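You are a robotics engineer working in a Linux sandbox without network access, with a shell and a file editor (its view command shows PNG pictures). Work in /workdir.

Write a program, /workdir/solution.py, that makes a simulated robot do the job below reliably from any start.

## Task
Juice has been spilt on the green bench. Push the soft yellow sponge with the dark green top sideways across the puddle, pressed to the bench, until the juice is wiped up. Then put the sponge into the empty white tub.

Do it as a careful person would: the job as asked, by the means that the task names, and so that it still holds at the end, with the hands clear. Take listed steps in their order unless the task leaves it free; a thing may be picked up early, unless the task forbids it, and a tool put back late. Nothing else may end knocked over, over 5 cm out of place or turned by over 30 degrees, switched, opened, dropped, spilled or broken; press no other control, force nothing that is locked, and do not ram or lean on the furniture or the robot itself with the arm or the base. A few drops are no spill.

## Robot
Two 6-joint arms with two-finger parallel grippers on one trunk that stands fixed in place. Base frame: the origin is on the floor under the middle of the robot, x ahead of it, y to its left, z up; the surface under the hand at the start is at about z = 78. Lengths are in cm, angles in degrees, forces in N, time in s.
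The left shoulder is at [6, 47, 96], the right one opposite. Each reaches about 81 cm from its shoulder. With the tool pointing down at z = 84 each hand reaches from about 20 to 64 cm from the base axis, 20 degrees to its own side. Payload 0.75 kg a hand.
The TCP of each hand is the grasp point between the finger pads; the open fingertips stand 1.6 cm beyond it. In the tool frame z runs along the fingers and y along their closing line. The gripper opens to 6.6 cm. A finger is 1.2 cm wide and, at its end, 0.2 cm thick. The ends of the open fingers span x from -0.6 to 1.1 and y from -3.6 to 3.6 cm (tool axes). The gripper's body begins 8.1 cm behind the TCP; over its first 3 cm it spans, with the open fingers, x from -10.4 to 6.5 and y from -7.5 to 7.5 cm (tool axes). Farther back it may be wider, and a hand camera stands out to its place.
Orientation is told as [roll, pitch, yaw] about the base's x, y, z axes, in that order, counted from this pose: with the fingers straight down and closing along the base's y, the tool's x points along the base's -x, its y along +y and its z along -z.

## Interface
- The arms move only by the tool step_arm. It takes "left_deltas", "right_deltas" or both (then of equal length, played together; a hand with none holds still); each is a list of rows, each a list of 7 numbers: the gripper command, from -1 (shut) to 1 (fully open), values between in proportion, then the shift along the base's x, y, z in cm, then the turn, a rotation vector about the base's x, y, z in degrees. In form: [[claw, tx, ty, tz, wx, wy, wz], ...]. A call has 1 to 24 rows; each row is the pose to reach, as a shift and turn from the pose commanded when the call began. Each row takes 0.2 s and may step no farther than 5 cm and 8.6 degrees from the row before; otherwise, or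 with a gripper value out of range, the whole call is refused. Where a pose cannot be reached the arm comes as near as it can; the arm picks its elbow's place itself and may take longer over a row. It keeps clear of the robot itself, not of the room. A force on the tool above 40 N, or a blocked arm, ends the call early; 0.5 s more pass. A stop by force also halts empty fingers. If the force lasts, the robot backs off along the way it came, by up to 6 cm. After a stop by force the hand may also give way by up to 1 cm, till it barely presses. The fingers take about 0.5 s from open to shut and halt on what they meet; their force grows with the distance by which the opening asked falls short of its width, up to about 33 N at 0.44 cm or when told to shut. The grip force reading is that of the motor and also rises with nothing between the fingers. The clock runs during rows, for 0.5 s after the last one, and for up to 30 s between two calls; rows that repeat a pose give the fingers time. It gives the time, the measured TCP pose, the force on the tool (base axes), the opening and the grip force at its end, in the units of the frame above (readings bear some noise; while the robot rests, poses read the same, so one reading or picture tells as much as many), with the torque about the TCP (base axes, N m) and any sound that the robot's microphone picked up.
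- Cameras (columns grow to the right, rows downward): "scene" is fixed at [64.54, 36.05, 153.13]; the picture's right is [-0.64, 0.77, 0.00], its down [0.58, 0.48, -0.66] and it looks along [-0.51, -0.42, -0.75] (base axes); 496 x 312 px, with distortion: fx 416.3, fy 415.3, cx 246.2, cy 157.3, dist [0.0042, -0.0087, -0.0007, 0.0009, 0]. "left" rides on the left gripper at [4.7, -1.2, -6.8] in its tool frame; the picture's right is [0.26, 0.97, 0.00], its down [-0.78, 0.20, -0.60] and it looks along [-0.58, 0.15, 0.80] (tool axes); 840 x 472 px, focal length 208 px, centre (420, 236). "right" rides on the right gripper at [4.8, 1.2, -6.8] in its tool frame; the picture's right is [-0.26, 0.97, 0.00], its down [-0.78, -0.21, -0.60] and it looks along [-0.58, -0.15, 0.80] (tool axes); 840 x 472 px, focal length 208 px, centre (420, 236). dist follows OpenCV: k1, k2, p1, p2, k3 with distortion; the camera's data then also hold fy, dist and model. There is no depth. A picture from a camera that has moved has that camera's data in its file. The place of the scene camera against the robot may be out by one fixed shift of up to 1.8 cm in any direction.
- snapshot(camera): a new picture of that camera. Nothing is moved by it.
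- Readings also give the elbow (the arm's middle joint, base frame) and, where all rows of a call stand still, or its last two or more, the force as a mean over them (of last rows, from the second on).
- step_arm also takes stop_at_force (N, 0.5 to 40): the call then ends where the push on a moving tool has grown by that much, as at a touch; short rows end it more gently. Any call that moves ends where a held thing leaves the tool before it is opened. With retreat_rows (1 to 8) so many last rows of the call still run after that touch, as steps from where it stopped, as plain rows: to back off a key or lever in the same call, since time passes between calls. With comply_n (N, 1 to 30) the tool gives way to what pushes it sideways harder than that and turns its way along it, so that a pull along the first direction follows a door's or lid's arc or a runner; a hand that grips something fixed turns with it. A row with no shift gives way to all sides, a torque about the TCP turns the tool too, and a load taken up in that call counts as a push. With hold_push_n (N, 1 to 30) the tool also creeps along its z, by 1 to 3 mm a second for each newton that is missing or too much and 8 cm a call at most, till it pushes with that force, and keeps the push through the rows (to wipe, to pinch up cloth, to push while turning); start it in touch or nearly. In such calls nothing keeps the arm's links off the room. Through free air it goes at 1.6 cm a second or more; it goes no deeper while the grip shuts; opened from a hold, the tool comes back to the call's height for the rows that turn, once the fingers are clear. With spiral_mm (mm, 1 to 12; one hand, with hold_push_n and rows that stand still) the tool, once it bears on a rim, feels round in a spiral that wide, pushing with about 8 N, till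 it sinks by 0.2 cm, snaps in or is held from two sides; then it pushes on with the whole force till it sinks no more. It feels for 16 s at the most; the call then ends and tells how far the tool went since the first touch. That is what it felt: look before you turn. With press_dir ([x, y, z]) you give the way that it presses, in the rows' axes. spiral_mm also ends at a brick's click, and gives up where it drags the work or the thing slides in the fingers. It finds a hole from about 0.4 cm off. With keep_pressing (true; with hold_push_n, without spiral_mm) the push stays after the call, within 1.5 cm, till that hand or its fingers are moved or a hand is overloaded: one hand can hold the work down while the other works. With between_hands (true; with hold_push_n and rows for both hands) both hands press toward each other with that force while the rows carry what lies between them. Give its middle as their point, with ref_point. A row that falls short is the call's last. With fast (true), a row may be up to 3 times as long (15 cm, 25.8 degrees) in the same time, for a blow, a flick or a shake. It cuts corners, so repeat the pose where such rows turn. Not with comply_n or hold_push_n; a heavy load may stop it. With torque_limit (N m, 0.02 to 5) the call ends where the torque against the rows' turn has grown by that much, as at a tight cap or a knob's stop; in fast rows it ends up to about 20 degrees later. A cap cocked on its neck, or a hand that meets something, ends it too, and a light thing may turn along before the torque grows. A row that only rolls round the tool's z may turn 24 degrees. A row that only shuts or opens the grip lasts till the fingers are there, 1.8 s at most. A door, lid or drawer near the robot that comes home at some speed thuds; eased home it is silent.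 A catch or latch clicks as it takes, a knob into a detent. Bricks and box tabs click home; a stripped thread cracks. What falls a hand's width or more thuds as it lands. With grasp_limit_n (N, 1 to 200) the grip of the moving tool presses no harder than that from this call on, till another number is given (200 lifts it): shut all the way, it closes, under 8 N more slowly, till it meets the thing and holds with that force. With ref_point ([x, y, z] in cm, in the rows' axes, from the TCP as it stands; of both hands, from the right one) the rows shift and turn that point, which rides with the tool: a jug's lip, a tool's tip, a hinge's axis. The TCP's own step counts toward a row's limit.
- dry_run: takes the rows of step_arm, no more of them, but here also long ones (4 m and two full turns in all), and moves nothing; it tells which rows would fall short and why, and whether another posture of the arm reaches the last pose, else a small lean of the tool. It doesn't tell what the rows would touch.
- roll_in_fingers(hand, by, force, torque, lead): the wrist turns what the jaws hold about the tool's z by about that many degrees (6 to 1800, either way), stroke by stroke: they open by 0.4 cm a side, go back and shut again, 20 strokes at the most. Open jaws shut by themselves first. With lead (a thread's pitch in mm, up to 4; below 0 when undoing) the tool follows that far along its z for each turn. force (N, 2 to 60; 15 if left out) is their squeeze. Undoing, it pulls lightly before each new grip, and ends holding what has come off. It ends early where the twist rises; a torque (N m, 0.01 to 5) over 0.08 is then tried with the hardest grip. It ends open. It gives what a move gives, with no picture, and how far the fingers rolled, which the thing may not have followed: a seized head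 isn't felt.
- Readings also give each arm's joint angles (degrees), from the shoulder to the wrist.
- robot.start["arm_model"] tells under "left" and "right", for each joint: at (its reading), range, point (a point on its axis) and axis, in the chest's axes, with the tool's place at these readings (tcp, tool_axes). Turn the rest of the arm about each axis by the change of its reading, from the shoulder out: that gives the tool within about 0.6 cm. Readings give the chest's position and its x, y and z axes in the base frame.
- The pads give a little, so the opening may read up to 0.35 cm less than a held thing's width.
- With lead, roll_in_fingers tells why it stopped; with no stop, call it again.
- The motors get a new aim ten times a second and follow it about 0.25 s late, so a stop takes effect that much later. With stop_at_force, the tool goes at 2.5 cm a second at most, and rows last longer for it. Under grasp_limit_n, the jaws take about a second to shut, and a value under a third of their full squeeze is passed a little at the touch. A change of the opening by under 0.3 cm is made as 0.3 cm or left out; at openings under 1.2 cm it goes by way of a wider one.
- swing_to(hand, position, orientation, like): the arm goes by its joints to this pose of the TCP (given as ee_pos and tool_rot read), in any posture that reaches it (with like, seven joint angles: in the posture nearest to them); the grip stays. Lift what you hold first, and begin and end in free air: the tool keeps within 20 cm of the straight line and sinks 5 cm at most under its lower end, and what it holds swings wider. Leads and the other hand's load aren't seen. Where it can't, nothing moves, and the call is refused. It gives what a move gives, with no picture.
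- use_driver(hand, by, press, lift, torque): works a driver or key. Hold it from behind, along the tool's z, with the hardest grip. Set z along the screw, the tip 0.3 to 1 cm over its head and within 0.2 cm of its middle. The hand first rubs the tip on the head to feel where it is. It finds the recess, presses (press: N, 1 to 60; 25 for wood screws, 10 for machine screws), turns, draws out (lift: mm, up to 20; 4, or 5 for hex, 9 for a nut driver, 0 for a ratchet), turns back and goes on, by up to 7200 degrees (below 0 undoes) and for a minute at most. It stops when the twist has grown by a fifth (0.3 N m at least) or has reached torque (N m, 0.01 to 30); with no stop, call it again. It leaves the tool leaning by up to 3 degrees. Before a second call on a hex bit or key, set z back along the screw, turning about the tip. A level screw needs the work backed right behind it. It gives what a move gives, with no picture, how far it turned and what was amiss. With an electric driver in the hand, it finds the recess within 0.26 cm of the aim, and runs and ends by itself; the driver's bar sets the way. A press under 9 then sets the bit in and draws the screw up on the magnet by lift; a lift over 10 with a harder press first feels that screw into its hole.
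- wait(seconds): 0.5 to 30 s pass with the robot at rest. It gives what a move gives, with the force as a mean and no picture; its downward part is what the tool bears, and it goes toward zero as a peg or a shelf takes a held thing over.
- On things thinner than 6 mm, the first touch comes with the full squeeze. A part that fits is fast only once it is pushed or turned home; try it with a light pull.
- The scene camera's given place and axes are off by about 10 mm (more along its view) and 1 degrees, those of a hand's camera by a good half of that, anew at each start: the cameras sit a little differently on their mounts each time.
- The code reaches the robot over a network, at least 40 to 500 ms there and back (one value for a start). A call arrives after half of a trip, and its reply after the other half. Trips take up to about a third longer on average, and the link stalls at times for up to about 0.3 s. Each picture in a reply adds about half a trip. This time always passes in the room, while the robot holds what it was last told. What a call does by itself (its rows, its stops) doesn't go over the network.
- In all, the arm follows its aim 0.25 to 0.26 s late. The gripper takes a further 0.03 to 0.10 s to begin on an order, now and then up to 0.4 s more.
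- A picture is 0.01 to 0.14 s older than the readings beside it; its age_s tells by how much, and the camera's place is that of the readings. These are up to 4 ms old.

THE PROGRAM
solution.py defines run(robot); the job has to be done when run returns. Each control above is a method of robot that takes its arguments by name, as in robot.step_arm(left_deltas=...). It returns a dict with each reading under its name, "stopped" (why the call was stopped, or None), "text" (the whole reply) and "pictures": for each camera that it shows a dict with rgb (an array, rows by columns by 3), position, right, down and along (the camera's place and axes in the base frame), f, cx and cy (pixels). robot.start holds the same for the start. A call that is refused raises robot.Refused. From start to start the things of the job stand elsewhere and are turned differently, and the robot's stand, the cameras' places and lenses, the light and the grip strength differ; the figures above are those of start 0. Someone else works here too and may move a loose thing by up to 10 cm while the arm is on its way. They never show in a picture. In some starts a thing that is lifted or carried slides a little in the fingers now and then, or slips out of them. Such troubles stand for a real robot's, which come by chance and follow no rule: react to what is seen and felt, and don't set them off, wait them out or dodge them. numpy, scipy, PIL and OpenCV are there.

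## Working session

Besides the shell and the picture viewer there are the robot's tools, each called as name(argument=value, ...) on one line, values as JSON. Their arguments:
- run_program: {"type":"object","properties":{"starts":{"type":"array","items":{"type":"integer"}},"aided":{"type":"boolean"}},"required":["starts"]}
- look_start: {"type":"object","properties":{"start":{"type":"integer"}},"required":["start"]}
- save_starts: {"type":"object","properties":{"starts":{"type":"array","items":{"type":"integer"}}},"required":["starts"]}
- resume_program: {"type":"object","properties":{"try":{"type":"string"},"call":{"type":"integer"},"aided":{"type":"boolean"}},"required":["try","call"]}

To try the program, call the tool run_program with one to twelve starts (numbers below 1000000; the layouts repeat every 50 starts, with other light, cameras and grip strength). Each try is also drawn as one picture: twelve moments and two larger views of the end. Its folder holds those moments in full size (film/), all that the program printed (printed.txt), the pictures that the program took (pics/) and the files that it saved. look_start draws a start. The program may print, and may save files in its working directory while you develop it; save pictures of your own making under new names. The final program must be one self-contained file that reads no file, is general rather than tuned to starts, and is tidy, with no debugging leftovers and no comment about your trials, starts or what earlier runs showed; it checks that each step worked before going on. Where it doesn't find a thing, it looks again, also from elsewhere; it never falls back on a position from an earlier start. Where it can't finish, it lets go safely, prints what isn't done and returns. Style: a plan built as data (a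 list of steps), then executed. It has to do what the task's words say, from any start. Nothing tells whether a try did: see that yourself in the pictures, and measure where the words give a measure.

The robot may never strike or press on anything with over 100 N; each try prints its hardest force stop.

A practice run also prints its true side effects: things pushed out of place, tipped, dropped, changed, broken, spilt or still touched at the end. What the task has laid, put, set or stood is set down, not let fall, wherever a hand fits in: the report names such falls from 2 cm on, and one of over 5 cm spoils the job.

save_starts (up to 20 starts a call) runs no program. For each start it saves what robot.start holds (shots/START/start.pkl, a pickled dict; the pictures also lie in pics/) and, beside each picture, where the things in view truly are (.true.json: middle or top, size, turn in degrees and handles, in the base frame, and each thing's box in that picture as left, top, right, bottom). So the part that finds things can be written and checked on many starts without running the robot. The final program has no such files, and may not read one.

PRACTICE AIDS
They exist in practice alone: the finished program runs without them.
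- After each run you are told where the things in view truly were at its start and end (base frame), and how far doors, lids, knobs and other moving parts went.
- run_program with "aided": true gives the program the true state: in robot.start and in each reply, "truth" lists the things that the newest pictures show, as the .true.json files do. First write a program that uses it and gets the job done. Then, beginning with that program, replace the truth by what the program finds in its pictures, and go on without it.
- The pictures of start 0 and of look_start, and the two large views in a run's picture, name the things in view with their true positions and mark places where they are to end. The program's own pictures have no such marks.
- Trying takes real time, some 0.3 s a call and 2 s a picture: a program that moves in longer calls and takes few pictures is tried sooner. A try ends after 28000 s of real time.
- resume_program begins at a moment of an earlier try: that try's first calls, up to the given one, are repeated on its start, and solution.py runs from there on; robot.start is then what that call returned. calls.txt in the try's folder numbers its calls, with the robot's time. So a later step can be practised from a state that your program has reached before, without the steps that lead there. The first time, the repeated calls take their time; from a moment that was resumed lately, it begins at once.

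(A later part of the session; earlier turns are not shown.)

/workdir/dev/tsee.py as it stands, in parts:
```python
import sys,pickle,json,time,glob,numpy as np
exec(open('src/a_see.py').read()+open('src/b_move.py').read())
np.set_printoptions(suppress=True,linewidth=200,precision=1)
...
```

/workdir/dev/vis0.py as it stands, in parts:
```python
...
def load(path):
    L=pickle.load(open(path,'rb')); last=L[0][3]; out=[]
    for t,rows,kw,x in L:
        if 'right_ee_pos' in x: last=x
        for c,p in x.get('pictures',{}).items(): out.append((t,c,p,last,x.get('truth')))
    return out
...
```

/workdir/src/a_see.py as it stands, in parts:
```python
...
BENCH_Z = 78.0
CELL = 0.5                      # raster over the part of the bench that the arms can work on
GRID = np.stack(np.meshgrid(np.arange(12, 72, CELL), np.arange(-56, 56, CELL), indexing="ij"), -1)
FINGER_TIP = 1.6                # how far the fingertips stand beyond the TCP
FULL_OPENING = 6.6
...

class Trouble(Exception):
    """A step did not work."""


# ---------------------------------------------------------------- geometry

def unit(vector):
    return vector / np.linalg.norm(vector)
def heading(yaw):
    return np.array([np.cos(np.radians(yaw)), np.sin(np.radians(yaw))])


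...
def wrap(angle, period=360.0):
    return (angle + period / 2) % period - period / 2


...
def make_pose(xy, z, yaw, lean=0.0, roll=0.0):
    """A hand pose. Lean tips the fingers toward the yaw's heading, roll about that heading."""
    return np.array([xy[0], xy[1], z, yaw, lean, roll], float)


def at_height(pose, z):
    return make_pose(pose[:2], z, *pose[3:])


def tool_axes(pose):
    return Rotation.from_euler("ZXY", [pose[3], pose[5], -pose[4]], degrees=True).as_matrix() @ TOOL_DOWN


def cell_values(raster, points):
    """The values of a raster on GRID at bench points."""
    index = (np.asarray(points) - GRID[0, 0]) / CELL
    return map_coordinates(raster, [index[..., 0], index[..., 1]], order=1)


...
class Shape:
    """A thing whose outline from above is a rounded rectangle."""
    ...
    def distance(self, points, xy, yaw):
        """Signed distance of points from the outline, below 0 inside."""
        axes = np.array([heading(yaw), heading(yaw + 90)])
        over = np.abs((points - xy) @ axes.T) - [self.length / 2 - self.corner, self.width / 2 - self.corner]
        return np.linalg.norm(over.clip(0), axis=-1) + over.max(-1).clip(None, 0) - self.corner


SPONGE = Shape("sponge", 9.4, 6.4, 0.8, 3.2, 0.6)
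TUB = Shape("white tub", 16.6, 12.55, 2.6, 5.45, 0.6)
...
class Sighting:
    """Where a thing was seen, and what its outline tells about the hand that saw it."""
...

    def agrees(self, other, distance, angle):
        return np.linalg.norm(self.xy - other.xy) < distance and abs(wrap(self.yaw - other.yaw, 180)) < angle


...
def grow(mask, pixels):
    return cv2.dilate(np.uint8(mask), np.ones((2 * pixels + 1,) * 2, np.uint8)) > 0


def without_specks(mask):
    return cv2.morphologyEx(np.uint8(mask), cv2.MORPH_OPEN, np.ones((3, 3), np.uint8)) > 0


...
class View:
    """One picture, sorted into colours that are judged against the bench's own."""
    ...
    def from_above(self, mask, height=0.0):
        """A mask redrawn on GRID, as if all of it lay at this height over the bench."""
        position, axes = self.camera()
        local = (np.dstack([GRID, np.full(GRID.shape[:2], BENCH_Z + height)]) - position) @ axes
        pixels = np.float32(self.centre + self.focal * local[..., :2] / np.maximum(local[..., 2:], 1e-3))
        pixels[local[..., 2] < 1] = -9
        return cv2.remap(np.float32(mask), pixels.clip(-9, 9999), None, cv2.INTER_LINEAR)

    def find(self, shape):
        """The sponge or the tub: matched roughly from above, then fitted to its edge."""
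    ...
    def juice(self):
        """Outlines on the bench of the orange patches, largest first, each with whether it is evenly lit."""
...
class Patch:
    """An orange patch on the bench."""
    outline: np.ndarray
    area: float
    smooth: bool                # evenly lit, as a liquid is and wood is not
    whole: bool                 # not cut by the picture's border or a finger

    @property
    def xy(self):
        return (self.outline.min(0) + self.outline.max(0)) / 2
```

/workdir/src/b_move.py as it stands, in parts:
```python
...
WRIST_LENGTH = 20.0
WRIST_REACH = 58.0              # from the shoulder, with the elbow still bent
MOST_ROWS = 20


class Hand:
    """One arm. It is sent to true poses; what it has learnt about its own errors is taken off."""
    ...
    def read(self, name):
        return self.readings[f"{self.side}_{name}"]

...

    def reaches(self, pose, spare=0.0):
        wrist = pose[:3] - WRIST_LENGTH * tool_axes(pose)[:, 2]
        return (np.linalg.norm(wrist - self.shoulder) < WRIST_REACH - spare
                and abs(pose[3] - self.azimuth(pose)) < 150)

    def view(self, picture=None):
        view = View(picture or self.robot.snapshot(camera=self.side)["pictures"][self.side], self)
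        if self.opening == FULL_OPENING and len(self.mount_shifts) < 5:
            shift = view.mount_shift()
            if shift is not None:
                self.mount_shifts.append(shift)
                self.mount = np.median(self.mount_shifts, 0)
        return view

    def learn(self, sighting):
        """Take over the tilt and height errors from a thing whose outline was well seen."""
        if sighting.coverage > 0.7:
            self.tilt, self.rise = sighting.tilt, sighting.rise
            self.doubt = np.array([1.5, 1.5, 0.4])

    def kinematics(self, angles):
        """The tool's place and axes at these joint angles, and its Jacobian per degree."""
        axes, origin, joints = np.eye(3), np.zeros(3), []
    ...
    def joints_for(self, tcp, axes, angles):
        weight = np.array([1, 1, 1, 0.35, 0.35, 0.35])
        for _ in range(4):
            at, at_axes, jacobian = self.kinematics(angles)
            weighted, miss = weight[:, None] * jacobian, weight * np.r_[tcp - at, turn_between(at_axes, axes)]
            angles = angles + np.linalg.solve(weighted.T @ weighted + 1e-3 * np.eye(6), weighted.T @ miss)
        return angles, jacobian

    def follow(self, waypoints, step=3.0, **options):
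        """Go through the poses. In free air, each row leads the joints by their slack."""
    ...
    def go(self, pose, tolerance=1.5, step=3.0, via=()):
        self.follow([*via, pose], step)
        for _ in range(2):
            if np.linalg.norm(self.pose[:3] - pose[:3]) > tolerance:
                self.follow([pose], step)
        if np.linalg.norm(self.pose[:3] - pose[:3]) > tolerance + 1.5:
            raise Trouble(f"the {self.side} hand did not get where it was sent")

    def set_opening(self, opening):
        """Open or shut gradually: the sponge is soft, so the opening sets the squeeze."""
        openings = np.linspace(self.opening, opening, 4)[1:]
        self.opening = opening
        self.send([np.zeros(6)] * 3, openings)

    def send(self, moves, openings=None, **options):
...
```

```bash
cd /workdir && python3 - <<'E'
import re
a=open('src/a_see.py').read()
a=a.replace('SPONGE = Shape("sponge", 9.4, 6.4, 0.8, 3.2, 0.6)','SPONGE = Shape("sponge", 9.4, 6.4, 0.8, 3.2, 0.2)')
a=a.replace('''class Trouble(Exception):
    """A step did not work."""
''','''class Trouble(Exception):
    """A step did not work."""


class OutOfReach(Trouble):
    """The hand cannot get to the thing."""
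''')
open('src/a_see.py','w').write(a)
b=open('src/b_move.py').read()
b=b.replace('''    def reaches(self, pose, spare=0.0):
        wrist = pose[:3] - WRIST_LENGTH * tool_axes(pose)[:, 2]
        return (np.linalg.norm(wrist - self.shoulder) < WRIST_REACH - spare
                and abs(pose[3] - self.azimuth(pose)) < 150)
''','''    def reaches(self, pose, spare=0.0):
        sine, cosine = heading(pose[4])[::-1]
        wrist = pose[:3] + WRIST_LENGTH * np.r_[-sine * heading(pose[3]), cosine]
        return np.linalg.norm(wrist - self.shoulder) < WRIST_REACH - spare

    def pose_along(self, xy, z, yaw, leans=LEANS, spare=0.0):
        """The most upright pose within reach that heads outward along the line of this yaw, or None."""
        yaw = self.azimuth(xy) + wrap(yaw - self.azimuth(xy), 180)
        poses = (make_pose(xy, z, yaw, lean) for lean in leans)
        return next((pose for pose in poses if self.reaches(pose, spare)), None)

    def pose_to_see(self, xy, z=LOOK_Z):
        """A pose from which this bench point shows clear of the fingers."""
        yaw = self.azimuth(xy)
        for lean in LEANS:
            camera = tool_axes(make_pose(xy, z, yaw, lean)) @ CAMERA_PLACE
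            ahead = (z + camera[2] - BENCH_Z) * np.tan(np.radians(lean + 8))
            pose = make_pose(xy - camera[:2] - ahead * heading(yaw), z, yaw, lean)
            if self.reaches(pose):
                return pose
        raise OutOfReach(f"the {self.side} hand cannot look that far")
''')
b=b.replace('''MOST_ROWS = 20
''','''CAMERA_PLACE = np.array([4.8, 0.0, -6.8])
LEANS = np.arange(0.0, 39.0, 2.0)
LOOK_Z = BENCH_Z + 20
TRAVEL_Z = BENCH_Z + 12         # the open fingers pass over the things on the bench
MOST_ROWS = 20
''')
b=b.replace('''    def set_opening(self, opening):''','''    def travel(self, pose, tolerance=1.5):
        """Go to a pose over the things on the bench."""
        here = self.pose
        far = np.linalg.norm(pose[:2] - here[:2]) > 3 or abs(pose[3] - here[3]) > 20
        self.go(pose, tolerance, via=[at_height(end, TRAVEL_Z) for end in (here, pose) if far and end[2] < TRAVEL_Z])

    def set_opening(self, opening):''')
open('src/b_move.py','w').write(b)
E
cat > src/c_job.py <<'E'
# ---------------------------------------------------------------- the bench

class BenchMap:
    """Which parts of the bench have been seen to be free."""

    def __init__(self):
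        self.bare = np.zeros(GRID.shape[:2], bool)
        self.spill = np.zeros_like(self.bare)
        self.distances = np.zeros(self.bare.shape)

    def add_view(self, view):
        camera, _ = view.camera()
        near = np.linalg.norm(GRID - camera[:2], axis=-1) < min(24, 1.4 * (camera[2] - BENCH_Z))
        veiled = grow(view.robot | view.green | view.yellow, 4)
        self.bare |= near & (view.from_above(view.bench) > 0.5)
        self.bare &= ~without_specks(near & (view.from_above(~view.bench & ~veiled) > 0.5))
        self.measure()

    def add_sponge(self, sponge):
        self.bare |= SPONGE.distance(GRID, sponge.xy, sponge.yaw) < 1.5
        self.measure()

    def add_spill(self, outline):
        cells = np.int32(np.round((outline - GRID[0, 0]) / CELL))[:, ::-1]
        self.spill |= grow(cv2.fillConvexPoly(np.zeros(self.spill.shape, np.uint8), cv2.convexHull(cells), 1), 3)
        self.measure()

    def measure(self):
        taken = without_specks(~(self.bare | self.spill))
        self.distances = CELL * (distance_transform_edt(~taken) - distance_transform_edt(taken))

    def room(self, points):
        """How far the points are from anything in the way."""
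        return cell_values(self.distances, points)

    def room_for_hand(self, points, yaw, opening):
        """The same for the sponge and the fingers' flanks, with the TCP at the points."""
        flank = opening / 2 + 3
        corners = [(along, across) for along in (-4.3, -2, 2, 4.3) for across in (-3, 0, 3)] + [(0, -flank), (0, flank)]
        offsets = np.array(corners) @ [heading(yaw), heading(yaw + 90)]
        return self.room(np.asarray(points)[..., None, :] + offsets).min(-1)

    def detour(self, start, goal):
        """The point by way of which a low carry keeps farthest from other things."""
        ways = (start + goal) / 2 + np.mgrid[-10:11:2, -10:11:2].reshape(2, -1).T
        paths = np.concatenate([np.linspace(start, ways, 12), np.linspace(ways, goal, 12)])
        steps = np.linalg.norm(np.diff(paths, axis=0), axis=-1)
        return ways[(steps * (1 + (7.5 - self.room(paths[1:])).clip(0) ** 2)).sum(0).argmin()]


# ---------------------------------------------------------------- the job

SPONGE_TOP = BENCH_Z + SPONGE.top
HOVER_Z = SPONGE_TOP + FINGER_TIP + 2.2
TUB_FLOOR = 0.5
PRESS = 5.0                     # N on the bench while wiping
DROPS = 0.6                     # cm² of juice that count as wiped up
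SETBACKS = 8


@dataclass(frozen=True)
class Grip:
    depth: float                # of the fingertips under the sponge's top
    opening: float
    force: float                # the least grip force that shows the sponge to be there


GRIPS = {"right": Grip(2.3, 3.6, 3.5), "left": Grip(1.5, 4.6, 2.0)}


class Job:
    def __init__(self, robot):
        self.robot = robot
        readings = dict(robot.start)
        self.hands = {side: Hand(robot, side, readings) for side in ("left", "right")}
        self.middle = np.array([self.hands["left"].shoulder[0] + 30, 0.0])
        self.bench = BenchMap()
        self.seen = {}          # the latest sighting of each shape
        self.juice = None       # outline points of what is still to be wiped
        self.site = None        # where the puddle lay
        self.held_at = None     # the hand's pose when it took the sponge off the bench

    # looking

    def look(self, hand):
        view = hand.view()
        self.bench.add_view(view)
        return view

    def sight(self, hand, shape):
        view = hand.view()
        seen = view.find(shape)
        if seen and np.linalg.norm(seen.xy - view.tcp[:2]) < 8:
            hand.learn(seen)
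        self.bench.add_view(view)
        if seen and shape is SPONGE:
            self.bench.add_sponge(seen)
        return seen

    def guesses(self, hand, spot, last=None):
        """Places to look at: the last known one, what each camera suggests, then all within reach."""
        if last:
            yield last.xy
        for camera in (hand.side, "scene", *(side for side in self.hands if side != hand.side)):
            found = spot(View(self.robot.snapshot(camera=camera)["pictures"][camera], self.hands.get(camera)))
            if found:
                yield found.xy
        for radius, azimuth in ((42, 45), (56, 55), (56, 35), (40, 20), (64, 48)):
            yield hand.shoulder[:2] + radius * heading(-np.sign(hand.shoulder[1]) * azimuth)

    def search(self, hand, name, guesses, spot):
        """Look at each guess from above, and follow up what shows there until it is right under the camera."""
        beyond = False
        for guess in guesses:
            for _ in range(3):
                try:
                    hand.travel(hand.pose_to_see(guess))
                except OutOfReach:
                    beyond = True
                    break
                found = spot()
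                if not found:
                    break
                if np.linalg.norm(found.xy - guess) < 3 and found.whole:
                    return found
                guess = found.xy
        raise (OutOfReach if beyond else Trouble)(f"the {name} was not found")

    def locate(self, hand, shape):
        guesses = self.guesses(hand, lambda view: view.find(shape), self.seen.get(shape))
        self.seen[shape] = self.search(hand, shape.name, guesses, lambda: self.sight(hand, shape))

    def find_sponge(self, hand):
        self.locate(hand, SPONGE)

    def find_tub(self, hand):
        self.locate(hand, TUB)

    def survey_middle(self, hand):
        hand.travel(hand.pose_to_see(self.middle))
        self.look(hand)

    def find_juice(self, hand):
        if self.site is None:
            puddle = self.search(hand, "puddle", self.guesses(hand, View.puddle), lambda: self.look(hand).puddle())
            self.site, self.juice = puddle.xy, puddle.outline
            self.bench.add_spill(puddle.outline)
        else:
            self.juice = self.juice_left(hand)

    def juice_left(self, hand):
        """The outline points of the juice that still lies around the puddle's place, or None."""
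        hand.travel(hand.pose_to_see(self.site))
        sponge = self.seen[SPONGE]
        patches = [patch for patch in hand.view().juice()
                   if np.linalg.norm(patch.xy - self.site) < 14 and self.bench.room([patch.xy])[0] > 0
                   and SPONGE.distance(patch.xy, sponge.xy, sponge.yaw) > 2]
        print("DBG left", [(patch.xy.round(1), round(patch.area, 2)) for patch in patches])
        if sum(patch.area for patch in patches) < DROPS:
            return None
        for patch in patches:
            self.bench.add_spill(patch.outline)
        return np.concatenate([patch.outline for patch in patches])

    def check_dry(self, hand):
        self.juice = self.juice_left(hand)
        if self.juice is not None:
            raise Trouble("some juice is left")

    # handling the sponge

    def holds(self, hand):
        return hand.opening < FULL_OPENING and hand.read("gripper_force") > GRIPS[hand.side].force

    def check_held(self, hand):
        if not self.holds(hand):
            raise Trouble(f"the sponge is not in the {hand.side} hand")

    def hover_over_sponge(self, hand):
        """Come close over the sponge and follow it until it lies still."""
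        for _ in range(6):
            before = self.seen[SPONGE]
            pose = hand.pose_along(before.xy, HOVER_Z, before.yaw)
            if pose is None:
                raise OutOfReach(f"the sponge is too far for the {hand.side} hand")
            hand.travel(pose, 0.7)
            seen = self.sight(hand, SPONGE)
            if not seen:
                break
            self.seen[SPONGE] = seen
            if seen.agrees(before, 0.5, 4):
                return make_pose(seen.xy, HOVER_Z, pose[3] + wrap(seen.yaw - pose[3], 180), pose[4])
        raise Trouble("the sponge did not stay under the hand")

    def take_sponge(self, hand):
        """The sponge only just fits the jaws: one finger goes down beside it and nudges it under the other."""
        grip, hover = GRIPS[hand.side], self.hover_over_sponge(hand)
        across = heading(hover[3] + 90)
        side = max((-1, 1), key=lambda side: self.bench.room([hover[:2] + side * 7 * across])[0])

        def finger_at(gap, depth, roll):
            pose = make_pose(hover[:2] + side * (SPONGE.width / 2 + gap) * across, SPONGE_TOP - depth,
                             hover[3], hover[4], -side * roll)
            pose[:3] -= tool_axes(pose) @ [0, side * FULL_OPENING / 2, FINGER_TIP]
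            return pose

        hand.go(finger_at(0.7, -1.2, 15), 0.5)
        hand.go(finger_at(0.7, 1.0, 15), 0.45, step=0.8)
        hand.follow([finger_at(-0.3, 1.0, 15), finger_at(-0.5, 1.0, 8), finger_at(-0.7, 1.2, 0)], step=0.4)
        hand.go(finger_at(-0.7, grip.depth, 0), 0.35, step=0.5)
        seen, here = hand.view().find(SPONGE), hand.pose
        print("DBG entry", here.round(2), seen and ((seen.xy - here[:2]) @ np.array([heading(here[3]), across]).T).round(2), seen)
        hand.set_opening(grip.opening)
        self.check_held(hand)
        self.held_at = hand.pose
        hand.go(at_height(self.held_at, self.held_at[2] + 3))
        self.check_held(hand)

    def carry_low(self, hand, pose):
        """Take the sponge to a pose on the bench, by a way on which it could not fall far."""
        start, goal = (at_height(end, self.held_at[2] + 3) for end in (hand.pose, pose))
        way = (start + goal) / 2
        way[:2] = self.bench.detour(start[:2], goal[:2])
        hand.go(goal, 1.0, step=2.0, via=[start, way])
        self.check_held(hand)

    def strokes(self, hand):
        """Poses for strokes to and fro across the juice, lane by lane, that stop short of other things."""
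        yaw = hand.azimuth(self.juice.mean(0))
        axes = np.array([heading(yaw), heading(yaw + 90)])
        low, high = (self.juice @ axes.T).min(0), (self.juice @ axes.T).max(0)
        centre, spread = (low + high) / 2, max(1.0, (high[0] - low[0]) / 2 - 1.8)
        lanes = centre[0] + np.r_[0, np.linspace(spread, -spread, 1 + int(np.ceil(spread / 2.5)))]
        along = np.arange(low[1] - 5.5, high[1] + 5.6, CELL)
        ends = []
        for lane in lanes:
            line = np.c_[np.full(len(along), lane), along] @ axes
            room = self.bench.room_for_hand(line, yaw, hand.opening)
            best = np.argmax(np.minimum(room, 1.0) - 0.01 * np.abs(along - centre[1]))
            stops = np.r_[-1, np.flatnonzero(room < min(0.7, room[best] - 0.5)), len(line)]
            ends.append(line[[stops[stops < best].max() + 1, stops[stops > best].min() - 1]])
        run_up = np.abs(ends[0] @ axes[1] - centre[1])
        way = 1 if run_up[0] > run_up[1] - 1 else -1
        points = np.concatenate([pair[::way * (-1) ** number] for number, pair in enumerate(ends)])
        for lean in LEANS:
            poses = [make_pose(point, self.held_at[2], yaw, lean) for point in points]
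            if all(hand.reaches(pose) for pose in poses):
                break
        return poses

    def wipe(self, hand):
        if self.juice is None:
            return
        self.carry_low(hand, self.strokes(hand)[0])
        self.look(hand)
        poses = self.strokes(hand)
        print("DBG strokes", np.round(poses, 1))
        hand.go(poses[0], 1.0, step=0.8)
        push = dict(hold_push_n=PRESS, press_dir=[0, 0, -1])
        hand.send([np.zeros(6)] * 6, **push)
        height = hand.pose[2]
        hand.follow([at_height(pose, height) for pose in poses[1:]], step=1.0, **push)
        self.check_held(hand)
        hand.go(at_height(hand.pose, self.held_at[2] + 3))

    def hand_over_pose(self, hand):
        """Where to set the sponge down so that the other hand can take it upright and with room to spare."""
        other = next(each for each in self.hands.values() if each is not hand)
        spots = GRID[::2, ::2].reshape(-1, 2)
        spots = spots[(self.bench.room(spots) > 2.5) & (np.linalg.norm(spots - self.middle, axis=1) < 16)]
        options = []
        for yaw in range(0, 180, 15):
            for xy, room in zip(spots, self.bench.room_for_hand(spots, yaw, FULL_OPENING)):
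                mine = hand.pose_along(xy, self.held_at[2] + 3, yaw, [self.held_at[4]]) if room > 0 else None
                theirs = None if mine is None else other.pose_along(xy, HOVER_Z, yaw, LEANS[:13:2], spare=1.0)
                if theirs is not None:
                    twist = abs(theirs[3] - other.azimuth(xy))
                    hiding = max(0, 11 - np.linalg.norm(xy - self.site))
                    options.append((min(room, 3.0) - 0.06 * theirs[4] - 0.005 * twist - 0.2 * hiding, mine))
        if not options:
            raise Trouble("there is no free place that both hands reach")
        print("DBG relay", max(options, key=lambda option: option[0]))
        return max(options, key=lambda option: option[0])[1]

    def set_down(self, hand, pose):
        self.carry_low(hand, pose)
        hand.go(at_height(pose, self.held_at[2] + 0.2), 0.6, step=0.8)
        self.let_go(hand)

    def hand_over(self, hand):
        self.set_down(hand, self.hand_over_pose(hand))

    def let_go(self, hand):
        hand.set_opening(FULL_OPENING)
        here = hand.pose
        self.seen[SPONGE] = Sighting(here[:2], here[3], 0.0, hand.tilt, hand.rise)
        hand.go(at_height(here, max(here[2] + 4, TRAVEL_Z)), 2.0, step=1.0)

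    def put_in_tub(self, hand):
        """Hold the sponge over the tub until that is seen to stand still, then lower it in."""
        over = self.held_at[2] + TUB.top + 1.8
        hand.go(at_height(hand.pose, over))
        for _ in range(6):
            before = self.seen[TUB]
            pose = hand.pose_along(before.xy, over, before.yaw, LEANS[LEANS > self.held_at[4] - 3])
            if pose is None:
                raise Trouble("the tub is out of reach")
            hand.go(make_pose(pose[:2] - 3 * heading(pose[3]), *pose[2:]), 1.0, step=2.0)
            self.check_held(hand)
            seen = hand.view().find(TUB)
            print("DBG tub", before, seen)
            if not seen:
                break
            self.seen[TUB] = seen
            if seen.agrees(before, 0.8, 6):
                break
        hand.go(pose, 0.5, step=1.0)
        hand.go(at_height(pose, self.held_at[2] + TUB_FLOOR + 0.7), 0.5, step=0.8)
        self.check_held(hand)
        self.let_go(hand)

    def check_in_tub(self, hand):
        self.locate(hand, TUB)
        tub, sponge = self.seen[TUB], hand.view().find(SPONGE)
        print("DBG end", tub, sponge)
        if not sponge or TUB.distance(sponge.xy, tub.xy, tub.yaw) > -3.5:
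            raise Trouble("the sponge does not lie in the tub")

    def park(self, hand):
        yaw = -40 * np.sign(hand.shoulder[1])
        hand.travel(make_pose(hand.shoulder[:2] + 33 * heading(yaw), LOOK_Z + 2, yaw), 2.5)

    def free_hands(self):
        """Set down whatever is held, and lift the hands clear."""
        for hand in self.hands.values():
            try:
                if self.holds(hand):
                    self.set_down(hand, self.held_at)
            except Trouble as trouble:
                print(f"While setting the sponge down, {trouble}.")
            try:
                if hand.opening < FULL_OPENING or hand.pose[2] < HOVER_Z - 1:
                    self.let_go(hand)
            except Trouble as trouble:
                print(f"While letting go, {trouble}.")


@dataclass(frozen=True)
class Step:
    name: str
    action: object
    hand: str
    again_from: str             # the step to go back to if this one fails


PLAN = [
    Step("clear the left hand", Job.park, "left", "clear the left hand"),
    Step("find the sponge", Job.find_sponge, "right", "find the sponge"),
    Step("look for free bench", Job.survey_middle, "right", "look for free bench"),
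    Step("find the juice", Job.find_juice, "right", "find the juice"),
    Step("take the sponge", Job.take_sponge, "right", "find the sponge"),
    Step("wipe the juice up", Job.wipe, "right", "find the sponge"),
    Step("set the sponge down between the arms", Job.hand_over, "right", "find the sponge"),
    Step("check that the bench is dry", Job.check_dry, "right", "find the sponge"),
    Step("clear the right hand", Job.park, "right", "clear the right hand"),
    Step("find the tub", Job.find_tub, "left", "find the tub"),
    Step("find the sponge again", Job.find_sponge, "left", "find the sponge again"),
    Step("take the sponge over", Job.take_sponge, "left", "find the sponge again"),
    Step("put the sponge into the tub", Job.put_in_tub, "left", "find the tub"),
    Step("check that the sponge is in the tub", Job.check_in_tub, "left", "find the tub"),
    Step("withdraw", Job.park, "left", "withdraw"),
]


def run(robot):
    job, names = Job(robot), [step.name for step in PLAN]
    number = setbacks = 0
    while number < len(PLAN):
        step = PLAN[number]
        try:
            print("DBG step", step.name)
            step.action(job, job.hands[step.hand])
            number += 1
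        except Trouble as trouble:
            print(f"Could not {step.name}: {trouble}.")
            job.free_hands()
            setbacks += 1
            if setbacks > SETBACKS:
                print("Giving up. Not done: " + "; ".join(names[number:]) + ".")
                return
            number = 0 if isinstance(trouble, OutOfReach) else names.index(step.again_from)
    print("The juice is wiped up and the sponge is in the tub.")
E
python3 - <<'E'
a=open('/workdir/src/a_see.py').read()
a=a.replace('''    def agrees(self, other''','''    @property
    def whole(self):
        return self.coverage > 0.55

    def agrees(self, other''')
open('/workdir/src/a_see.py','w').write(a)
E
cat > dev/build.py <<'E'
"""python3 dev/build.py [debug] [extra.py]: joins src/* into solution.py"""
import sys,re
src=''.join(open(f'/workdir/src/{n}.py').read().rstrip('\n')+'\n\n\n' for n in('a_see','b_move','c_job')).rstrip('\n')+'\n'
if 'debug' in sys.argv:
    for x in sys.argv[2:]: src+='\n\n'+open(x).read()
    src+='\n\n'+open('/workdir/dev/wrap.py').read()
else:
    src=''.join(l for l in src.splitlines(True) if 'print("DBG' not in l)
open('/workdir/solution.py','w').write(src); compile(src,'solution.py','exec'); print(len(src.splitlines()),'lines')
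E
cat > dev/wrap.py <<'E'
import pickle, builtins, traceback
np.set_printoptions(suppress=True, linewidth=220, precision=2)
_run, _LOG, _OUT, _TAG = run, [], [], ['start']
def print(*a):
    s=' '.join(str(x) for x in a)
    if s.startswith('DBG step'): _TAG[0]=s[9:]
    _OUT.append(s)
    if not s.startswith('DBG'): builtins.print(s)
class _Proxy:
    def __init__(s, r): s.r=r; s.start=r.start; s.Refused=r.Refused; s.n=0
    def _truth(s,x):
        for t in x.get('truth') or []:
            if t['name']=='sponge': _OUT.append('      true sponge %s top %s corners %s'%(t['centre'],t.get('top_z'),t.get('corners')))
            if t['name']=='spare tub': _OUT.append('      true tub %s yaw %s'%(t['centre'],t.get('yaw')))
    def snapshot(s, camera):
        x=s.r.snapshot(camera=camera); s.n+=1
        y=dict(x); y['pictures']={c:dict(p,rgb=cv2.imencode('.png',p['rgb'])[1]) for c,p in x['pictures'].items()}
        _LOG.append((_TAG[0],None,s.n,y)); _OUT.append('  #%d snap %s'%(s.n,camera)); s._truth(x); return x
    def wait(s, seconds):
        x=s.r.wait(seconds=seconds); s.n+=1; _LOG.append((_TAG[0],{},s.n,x)); _OUT.append('  #%d wait'%s.n); return x
    def step_arm(s, **k):
        x=s.r.step_arm(**k); s.n+=1; _LOG.append((_TAG[0],k,s.n,x)); h='left' if 'left_deltas' in k else 'right'; rows=k[h+'_deltas']
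        t=[l for l in x['text'].split('\n') if 'reach' in l or 'sound' in l or 'heard' in l]
        _OUT.append('  #%d t%.1f %s n%d d%s -> %s rot %s F %s w %.2f g %.1f %s %s %s'%(s.n,x['clock'],h[0],len(rows),np.array(rows[-1][1:4]),x[h+'_ee_pos'],x[h+'_tool_rot'],x[h+'_force'],x[h+'_grip_width'],x[h+'_gripper_force'],'P' if 'hold_push_n' in k else '',x['stopped'] or '',' '.join(t)[:200]))
        return x
def run(robot):
    _LOG.append(('start',None,0,robot.start)); p=_Proxy(robot); p._truth(robot.start)
    try: _run(p)
    except Exception: print(traceback.format_exc())
    finally:
        pickle.dump(_LOG,open('log.pkl','wb')); open('trace.txt','w').write('\n'.join(_OUT)+'\n')
E
python3 dev/build.py debug; rm -f dev/fits.pkl
cat > dev/fake.py <<'E'
# kinematic stand-in for catching slips of the pen: rows are reached exactly, pictures are drawn flat
import sys,pickle,json,numpy as np,cv2
from scipy.spatial.transform import Rotation as Ro
D=np.diag([-1.,1,-1])
class Fake:
    class Refused(Exception): pass
    def __init__(s,i):
        s.start=d=pickle.load(open(f'/workdir/shots/{i}/start.pkl','rb')); s.st={k:v for k,v in d.items() if k!='pictures'}; T={}
        for c in d['pictures']: T.update({t['name']:t for t in json.load(open(f'/workdir/shots/{i}/pics/000_{c}.true.json'))['things']})
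        cc=np.array(T['sponge']['corners'])[:,:2]; e=max([cc[1]-cc[0],cc[2]-cc[1]],key=np.linalg.norm)
        s.sp=np.r_[T['sponge']['centre'][:2],np.degrees(np.arctan2(e[1],e[0]))]; s.tub=np.r_[T['spare tub']['centre'][:2],T['spare tub']['yaw']]
        s.stamp=np.array(T.get('rubber stamp',{'centre':[54,-20]})['centre'][:2]); s.pud=s.stamp-[8,-17]; s.wet=True; s.held=None; s.h=3.2
        s.cam={}
        for h in('left','right'):
            R=s.R(h); p=d['pictures'][h]; s.cam[h]=(R.T@(p['position']-np.array(d[h+'_ee_pos'])),R.T@np.array([p['right'],p['down'],p['along']]).T)
    def R(s,h): return Ro.from_euler('xyz',s.st[h+'_tool_rot'],degrees=True).as_matrix()@D
    def step_arm(s,**k):
        h='left' if 'left_deltas' in k else 'right'; rows=np.array(k[h+'_deltas']); assert len(rows)<=24
        q=np.r_[np.zeros((1,7)),rows]
        assert np.linalg.norm(np.diff(q[:,1:4],axis=0),axis=1).max()<=5
        Q=Ro.from_rotvec(q[:,4:],degrees=True); assert np.degrees((Q[1:]*Q[:-1].inv()).magnitude()).max()<=8.6
        s.st[h+'_ee_pos']=list(np.round(s.st[h+'_ee_pos']+rows[-1,1:4],2)); s.st[h+'_tool_rot']=list(np.round(Ro.from_matrix(Q[-1].as_matrix()@s.R(h)@D).as_euler('xyz',degrees=True),1))
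        H=s.hands[h]; a=np.array(s.st[h+'_joint angles']); J=[0,1,3,4,5,6]
        for _ in range(5): a[J]=H.joints_for(np.array(s.st[h+'_ee_pos']),s.R(h),a[J])[0]
        s.st[h+'_joint angles']=list(a)
        w=(rows[-1,0]+1)*3.3; s.st[h+'_grip_width']=w; s.st[h+'_gripper_force']=max(0,6.4-w)*3.2; s.st['clock']+=.5+.2*len(rows)
        if w<6: s.sp=np.r_[s.st[h+'_ee_pos'][:2],s.st[h+'_tool_rot'][2]]
        if 'hold_push_n' in k: s.wet=False
        return dict(s.st,stopped=None,text='')
    def wait(s,seconds): return dict(s.st,stopped=None,text='')
    def snapshot(s,camera):
        p=dict(s.start['pictures'][camera])
        if camera!='scene':
            R=s.R(camera); p['position']=s.st[camera+'_ee_pos']+R@s.cam[camera][0]; A=R@s.cam[camera][1]; p['right'],p['down'],p['along']=A.T
            u=np.indices((472,840))[::-1].transpose(1,2,0); ray=np.dstack([(u-[p['cx'],p['cy']])/p['f'],np.ones((472,840))])@A.T
            at=lambda z:p['position'][:2]+ray[...,:2]*((78+z-p['position'][2])/np.minimum(ray[...,2:],-1e-3))
            im=np.zeros((472,840,3),np.uint8)+np.uint8([25,105,90]); X=at(0); im[X[...,0]<25]=70
            if s.wet: im[np.linalg.norm((X-s.pud)/[4,3.3],axis=-1)<1]=(220,150,70)
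            for z in range(8): im[np.linalg.norm(at(z)-s.stamp,axis=-1)<1.8]=(100+15*z,65+10*z,30+5*z)
            im[G['TUB'].distance(at(5.45),s.tub[:2],s.tub[2])<0]=220
            im[G['SPONGE'].distance(at(3.2),s.sp[:2],s.sp[2])<0]=(40,90,50); p['rgb']=im
        return {'pictures':{camera:p}}
G={}; exec(open('/workdir/solution.py').read(),G)
import os; os.chdir('/tmp')
for i in sys.argv[1:]:
    r=Fake(int(i)); r.hands={h:G['Hand'](r,h,r.st) for h in('left','right')}; G['_OUT'].clear(); G['_LOG'].clear(); G['run'](r); print(i,r.st['clock'],r.sp,r.tub)
    print('\n'.join(l for l in G['_OUT'] if 'relay' in l or 'strokes' in l))
E
time python3 dev/fake.py 0 9 12; cat /tmp/trace.txt | cut -c1-170 | head -90
```

```text
898 lines
The juice is wiped up and the sponge is in the tub.
0 92.10000000000001 [34.87 18.   39.8 ] [35.2 17.9 39. ]
DBG strokes [[ 52.9  -9.1  79.3  47.8  14.    0. ]
 [ 39.5   3.   79.3  47.8  14.    0. ]
 [ 40.8   4.3  79.3  47.8  14.    0. ]
 [ 54.1  -7.7  79.3  47.8  14.    0. ]
 [ 51.7 -10.4  79.3  47.8  14.    0. ]
 [ 38.3   1.7  79.3  47.8  14.    0. ]]
DBG relay (np.float64(2.9993536404733137), array([ 33.  ,   0.  ,  82.27, 120.  ,  -0.59,   0.  ]))
The juice is wiped up and the sponge is in the tub.
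9 89.60000000000002 [ 29.19   8.08 -68.6 ] [ 29.4   8.1 111. ]
DBG strokes [[ 52.9  -9.1  79.4  47.8  14.    0. ]
 [ 40.4   2.4  79.4  47.8  14.    0. ]
 [ 40.8   4.4  79.4  47.8  14.    0. ]
 [ 54.2  -7.7  79.4  47.8  14.    0. ]
 [ 51.7 -10.4  79.4  47.8  14.    0. ]
 [ 39.2   1.   79.4  47.8  14.    0. ]]
DBG relay (np.float64(2.305173414812602), array([ 34.  ,  -5.  ,  82.42, 120.  ,  -0.43,   0.  ]))
The juice is wiped up and the sponge is in the tub.
12 102.59999999999998 [44.42  6.44  4.4 ] [44.6  6.6  4. ]
DBG strokes [[ 56.9 -15.2  79.5  40.7  12.    0. ]
 [ 45.5  -2.   79.5  40.7  12.    0. ]
 [ 47.9  -1.9  79.5  40.7  12.    0. ]
 [ 58.4 -14.   79.5  40.7  12.    0. ]
 [ 55.5 -16.4  79.5  40.7  12.    0. ]
 [ 43.8  -2.8  79.5  40.7  12.    0. ]]
DBG relay (np.float64(2.1401284957657847), array([ 36.  ,  -5.  ,  82.54, 135.  ,  -1.5 ,   0.  ]))
DBG step clear the left hand
  #1 t1.9 l n7 d[-3.75 20.1  -1.79] -> [np.float64(31.19), np.float64(25.94), np.float64(100.23)] rot [np.float64(-0.1), np.float64(-0.7), np.float64(-40.0)] F [0.8, -0.9
DBG step find the sponge
  #2 snap right
  #3 t3.2 r n4 d[-4.82  6.3  -7.45] -> [np.float64(37.81), np.float64(-31.1), np.float64(98.23)] rot [np.float64(-0.1), np.float64(-0.6), np.float64(26.8)] F [-0.3, -0.3,
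  #4 snap right
DBG step look for free bench
  #5 t5.9 r n11 d[-2.39 30.39 -1.13] -> [np.float64(35.42), np.float64(-0.71), np.float64(97.1)] rot [np.float64(1.2), np.float64(-5.3), np.float64(57.3)] F [-0.3, -0.3, 
  #6 snap right
DBG step find the juice
  #7 snap right
  #8 t7.6 r n6 d[14.4  -9.55  0.72] -> [np.float64(49.82), np.float64(-10.26), np.float64(97.82)] rot [np.float64(0.5), np.float64(-10.6), np.float64(39.8)] F [-0.3, -0.3
  #9 snap right
DBG step take the sponge
  #10 t10.3 r n11 d[-13.54 -21.86 -13.08] -> [np.float64(36.28), np.float64(-32.12), np.float64(84.74)] rot [np.float64(1.1), np.float64(-0.3), np.float64(35.1)] F [-0.3,
  #11 snap right
  #12 t11.4 r n3 d[ 1.56 -0.25  0.39] -> [np.float64(37.84), np.float64(-32.37), np.float64(85.13)] rot [np.float64(15.4), np.float64(-0.3), np.float64(34.6)] F [-0.3, -0
  #13 t12.1 r n1 d[-0.73 -0.55 -0.74] -> [np.float64(37.11), np.float64(-32.92), np.float64(84.39)] rot [np.float64(14.7), np.float64(0.5), np.float64(35.2)] F [-0.3, -0.
  #14 t12.8 r n1 d[0.73 0.62 0.75] -> [np.float64(37.84), np.float64(-32.3), np.float64(85.14)] rot [np.float64(15.6), np.float64(-0.4), np.float64(34.6)] F [-0.3, -0.3, 
  #15 t14.1 r n4 d[-0.8  -0.47 -2.95] -> [np.float64(37.04), np.float64(-32.77), np.float64(82.19)] rot [np.float64(15.1), np.float64(0.5), np.float64(34.9)] F [-0.3, -0.
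  #16 t14.8 r n1 d[0.9  0.33 0.86] -> [np.float64(37.94), np.float64(-32.44), np.float64(83.05)] rot [np.float64(15.1), np.float64(-0.5), np.float64(35.0)] F [-0.3, -0.3,
  #17 t15.5 r n1 d[-0.92 -0.35 -0.95] -> [np.float64(37.02), np.float64(-32.79), np.float64(82.1)] rot [np.float64(15.1), np.float64(0.7), np.float64(34.8)] F [-0.3, -0.3
  #18 t17.4 r n7 d[-0.39  1.85  0.19] -> [np.float64(36.63), np.float64(-30.94), np.float64(82.29)] rot [np.float64(-0.5), np.float64(-0.9), np.float64(35.5)] F [-0.3, -0
  #19 t18.7 r n4 d[-0.59 -0.22 -2.61] -> [np.float64(36.04), np.float64(-31.16), np.float64(79.68)] rot [np.float64(0.7), np.float64(1.4), np.float64(34.5)] F [-0.3, -0.3
  #20 t19.6 r n2 d[0.76 0.26 1.73] -> [np.float64(36.8), np.float64(-30.9), np.float64(81.41)] rot [np.float64(-0.5), np.float64(-1.4), np.float64(35.4)] F [-0.3, -0.3, -
  #21 t20.7 r n3 d[-0.85 -0.25 -1.91] -> [np.float64(35.95), np.float64(-31.15), np.float64(79.5)] rot [np.float64(0.7), np.float64(1.6), np.float64(34.5)] F [-0.3, -0.3,
  #22 snap right
DBG entry [ 35.95 -31.15  79.54  34.48  -1.5    0.56] [ 0.4  -0.94] Sighting(xy=array([ 36.81, -31.7 ]), yaw=np.float64(34.909711417029825), coverage=1.0, tilt=array([ 0.
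  #23 t21.8 r n3 d[0. 0. 0.] -> [np.float64(35.95), np.float64(-31.15), np.float64(79.5)] rot [np.float64(0.7), np.float64(1.6), np.float64(34.5)] F [-0.3, -0.3, -0.3] w 
  #24 t22.5 r n1 d[0.78 0.38 4.26] -> [np.float64(36.73), np.float64(-30.77), np.float64(83.76)] rot [np.float64(0.4), np.float64(-0.3), np.float64(34.5)] F [-0.3, -0.3, 
  #25 t23.2 r n1 d[-1.48 -0.74 -2.56] -> [np.float64(35.25), np.float64(-31.51), np.float64(81.2)] rot [np.float64(1.0), np.float64(3.5), np.float64(34.5)] F [-0.3, -0.3,
  #26 t23.9 r n1 d[1.46 0.72 2.56] -> [np.float64(36.71), np.float64(-30.79), np.float64(83.76)] rot [np.float64(0.4), np.float64(-0.3), np.float64(34.6)] F [-0.3, -0.3, 
DBG step wipe the juice up
  #27 t27.4 r n15 d[19.71 15.55 -2.52] -> [np.float64(56.42), np.float64(-15.24), np.float64(81.24)] rot [np.float64(0.6), np.float64(-10.4), np.float64(41.0)] F [-0.3, -
  #28 t28.1 r n1 d[1.21 0.04 2.97] -> [np.float64(57.63), np.float64(-15.2), np.float64(84.21)] rot [np.float64(-0.6), np.float64(-14.0), np.float64(40.4)] F [-0.3, -0.3,
  #29 t28.8 r n1 d[-1.51 -0.21 -3.75] -> [np.float64(56.12), np.float64(-15.41), np.float64(80.46)] rot [np.float64(1.0), np.float64(-9.3), np.float64(40.9)] F [-0.3, -0.
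  #30 snap right
DBG strokes [[ 56.9 -15.2  79.5  40.7  12.    0. ]
 [ 45.5  -2.   79.5  40.7  12.    0. ]
 [ 47.9  -1.9  79.5  40.7  12.    0. ]
 [ 58.4 -14.   79.5  40.7  12.    0. ]
 [ 55.5 -16.4  79.5  40.7  12.    0. ]
 [ 43.8  -2.8  79.5  40.7  12.    0. ]]
  #31 t29.7 r n2 d[ 0.96 -0.02 -1.14] -> [np.float64(57.08), np.float64(-15.43), np.float64(79.32)] rot [np.float64(-0.4), np.float64(-12.1), np.float64(40.6)] F [-0.3, -
  #32 t31.4 r n6 d[0. 0. 0.] -> [np.float64(57.08), np.float64(-15.43), np.float64(79.32)] rot [np.float64(-0.4), np.float64(-12.1), np.float64(40.6)] F [-0.3, -0.3, -0.3
  #33 t35.9 r n20 d[-9.86 13.47 -0.01] -> [np.float64(47.22), np.float64(-1.96), np.float64(79.31)] rot [np.float64(-0.2), np.float64(-11.9), np.float64(40.7)] F [-0.3, -
  #34 t40.4 r n20 d[  9.01 -13.87   0.03] -> [np.float64(56.23), np.float64(-15.83), np.float64(79.34)] rot [np.float64(0.1), np.float64(-11.9), np.float64(40.6)] F [-0.3
  #35 t44.9 r n20 d[-12.36  12.95   0.02] -> [np.float64(43.87), np.float64(-2.88), np.float64(79.36)] rot [np.float64(-0.2), np.float64(-11.9), np.float64(40.7)] F [-0.3
  #36 t45.8 r n2 d[0.41 0.56 5.22] -> [np.float64(44.28), np.float64(-2.32), np.float64(84.58)] rot [np.float64(0.3), np.float64(-13.7), np.float64(40.6)] F [-0.3, -0.3, 
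  #37 t46.5 r n1 d[-0.76 -1.05 -4.18] -> [np.float64(43.52), np.float64(-3.37), np.float64(80.4)] rot [np.float64(-0.7), np.float64(-10.1), np.float64(40.7)] F [-0.3, -0.
  #38 t47.2 r n1 d[0.69 1.09 4.17] -> [np.float64(44.21), np.float64(-2.28), np.float64(84.57)] rot [np.float64(0.5), np.float64(-13.7), np.float64(40.5)] F [-0.3, -0.3, 
DBG step set the sponge down between the arms
DBG relay (np.float64(2.1401284957657847), array([ 36.  ,  -5.  ,  82.54, 135.  ,  -1.5 ,   0.  ]))
  #39 t50.9 r n16 d[-8.35 -2.92 -2.62] -> [np.float64(35.86), np.float64(-5.2), np.float64(81.95)] rot [np.float64(-0.9), np.float64(2.5), np.float64(135.5)] F [-0.3, -0.
  #40 t52.0 r n3 d[ 0.24  0.24 -3.27] -> [np.float64(36.1), np.float64(-4.96), np.float64(78.68)] rot [np.float64(0.9), np.float64(1.0), np.float64(134.5)] F [-0.3, -0.3,
  #41 t52.9 r n2 d[-0.12 -0.1   2.05] -> [np.float64(35.98), np.float64(-5.06), np.float64(80.73)] rot [np.float64(-0.6), np.float64(1.8), np.float64(135.4)] F [-0.3, -0.
  #42 t53.8 r n2 d[-0.    0.18 -2.06] -> [np.float64(35.98), np.float64(-4.88), np.float64(78.67)] rot [np.float64(0.9), np.float64(1.0), np.float64(134.6)] F [-0.3, -0.3
  #43 t54.9 r n3 d[0. 0. 0.] -> [np.float64(35.98), np.float64(-4.88), np.float64(78.67)] rot [np.float64(0.9), np.float64(1.0), np.float64(134.6)] F [-0.3, -0.3, -0.3] w
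  #44 t57.8 r n12 d[ 0.03  0.05 12.76] -> [np.float64(36.01), np.float64(-4.83), np.float64(91.43)] rot [np.float64(-0.1), np.float64(0.8), np.float64(134.7)] F [-0.3, -0
DBG step check that the bench is dry
  #45 t61.1 r n14 d[13.3  -5.47  5.03] -> [np.float64(49.31), np.float64(-10.3), np.float64(96.46)] rot [np.float64(0.7), np.float64(-8.8), np.float64(40.2)] F [-0.3, -0.
  #46 t61.8 r n1 d[-0.39  0.52  3.09] -> [np.float64(48.92), np.float64(-9.78), np.float64(99.55)] rot [np.float64(0.1), np.float64(-11.5), np.float64(40.9)] F [-0.3, -0.
  #47 t62.5 r n1 d[ 0.37 -0.45 -3.51] -> [np.float64(49.29), np.float64(-10.23), np.float64(96.04)] rot [np.float64(0.2), np.float64(-7.8), np.float64(40.3)] F [-0.3, -0.
  #48 snap right
DBG left []
DBG step clear the right hand
  #49 t64.8 r n9 d[-18.26 -15.67   5.03] -> [np.float64(31.03), np.float64(-25.9), np.float64(101.07)] rot [np.float64(0.1), np.float64(-1.0), np.float64(40.1)] F [-0.3, 
DBG step find the tub
  #50 snap left
  #51 t66.9 l n8 d[ 13.02 -19.73  -2.99] -> [np.float64(44.21), np.float64(6.21), np.float64(97.24)] rot [np.float64(0.1), np.float64(-6.7), np.float64(-47.0)] F [0.8, -0
  #52 snap left
DBG step find the sponge again
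  #53 t68.4 l n5 d[-9.72 -8.43  0.99] -> [np.float64(34.49), np.float64(-2.22), np.float64(98.23)] rot [np.float64(0.4), np.float64(-12.3), np.float64(-59.9)] F [0.8, -0.
  #54 snap left
DBG step take the sponge over
  #55 t69.9 l n5 d[  1.18  -2.43 -14.23] -> [np.float64(35.67), np.float64(-4.65), np.float64(84.0)] rot [np.float64(1.0), np.float64(-8.6), np.float64(-45.4)] F [0.8, -0
  #56 t70.6 l n1 d[ 0.47 -0.88  2.75] -> [np.float64(36.14), np.float64(-5.53), np.float64(86.75)] rot [np.float64(0.3), np.float64(-11.4), np.float64(-45.6)] F [0.8, -0.
  #57 t71.3 l n1 d[-0.46  0.81 -3.64] -> [np.float64(35.68), np.float64(-4.72), np.float64(83.11)] rot [np.float64(1.1), np.float64(-8.1), np.float64(-45.5)] F [0.8, -0.9
  #58 snap left
  #59 t72.4 l n3 d[-0.55 -0.96  2.14] -> [np.float64(35.13), np.float64(-5.68), np.float64(85.25)] rot [np.float64(15.5), np.float64(-9.8), np.float64(-48.1)] F [0.8, -0.
  #60 t73.1 l n1 d[-0.22  0.16 -0.37] -> [np.float64(34.91), np.float64(-5.52), np.float64(84.88)] rot [np.float64(15.0), np.float64(-9.5), np.float64(-48.1)] F [0.8, -0.
  #61 t74.2 l n3 d[ 0.12  0.19 -2.93] -> [np.float64(35.03), np.float64(-5.33), np.float64(81.95)] rot [np.float64(15.9), np.float64(-8.9), np.float64(-48.1)] F [0.8, -0.
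  #62 t74.9 l n1 d[ 0.01 -0.69  2.38] -> [np.float64(35.04), np.float64(-6.02), np.float64(84.33)] rot [np.float64(14.3), np.float64(-10.9), np.float64(-47.8)] F [0.8, -0
  #63 t76.0 l n3 d[-0.05  1.   -3.56] -> [np.float64(34.99), np.float64(-5.02), np.float64(80.77)] rot [np.float64(16.6), np.float64(-7.8), np.float64(-48.2)] F [0.8, -0.
  #64 t78.3 l n9 d[1.64 0.57 2.4 ] -> [np.float64(36.63), np.float64(-4.45), np.float64(83.17)] rot [np.float64(-0.8), np.float64(-11.0), np.float64(-44.9)] F [0.8, -0.9,
  #65 t79.6 l n4 d[-0.47  0.61 -3.57] -> [np.float64(36.16), np.float64(-3.84), np.float64(79.6)] rot [np.float64(1.2), np.float64(-8.3), np.float64(-45.7)] F [0.8, -0.9,
  #66 t80.9 l n4 d[ 0.38 -0.73  3.29] -> [np.float64(36.54), np.float64(-4.57), np.float64(82.89)] rot [np.float64(-0.7), np.float64(-11.1), np.float64(-45.1)] F [0.8, -0
  #67 t82.2 l n4 d[-0.28  0.79 -3.3 ] -> [np.float64(36.26), np.float64(-3.78), np.float64(79.59)] rot [np.float64(1.1), np.float64(-8.3), np.float64(-45.6)] F [0.8, -0.9
  #68 snap left
DBG entry [ 36.26  -3.78  79.62 -45.44   8.57   0.87] [ 0.65 -0.97] Sighting(xy=array([36.02, -4.92]), yaw=np.float64(134.60414367938088), coverage=1.0, tilt=array([ 0. ,
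real	0m25.125s
user	0m22.019s
sys	0m2.630s
```

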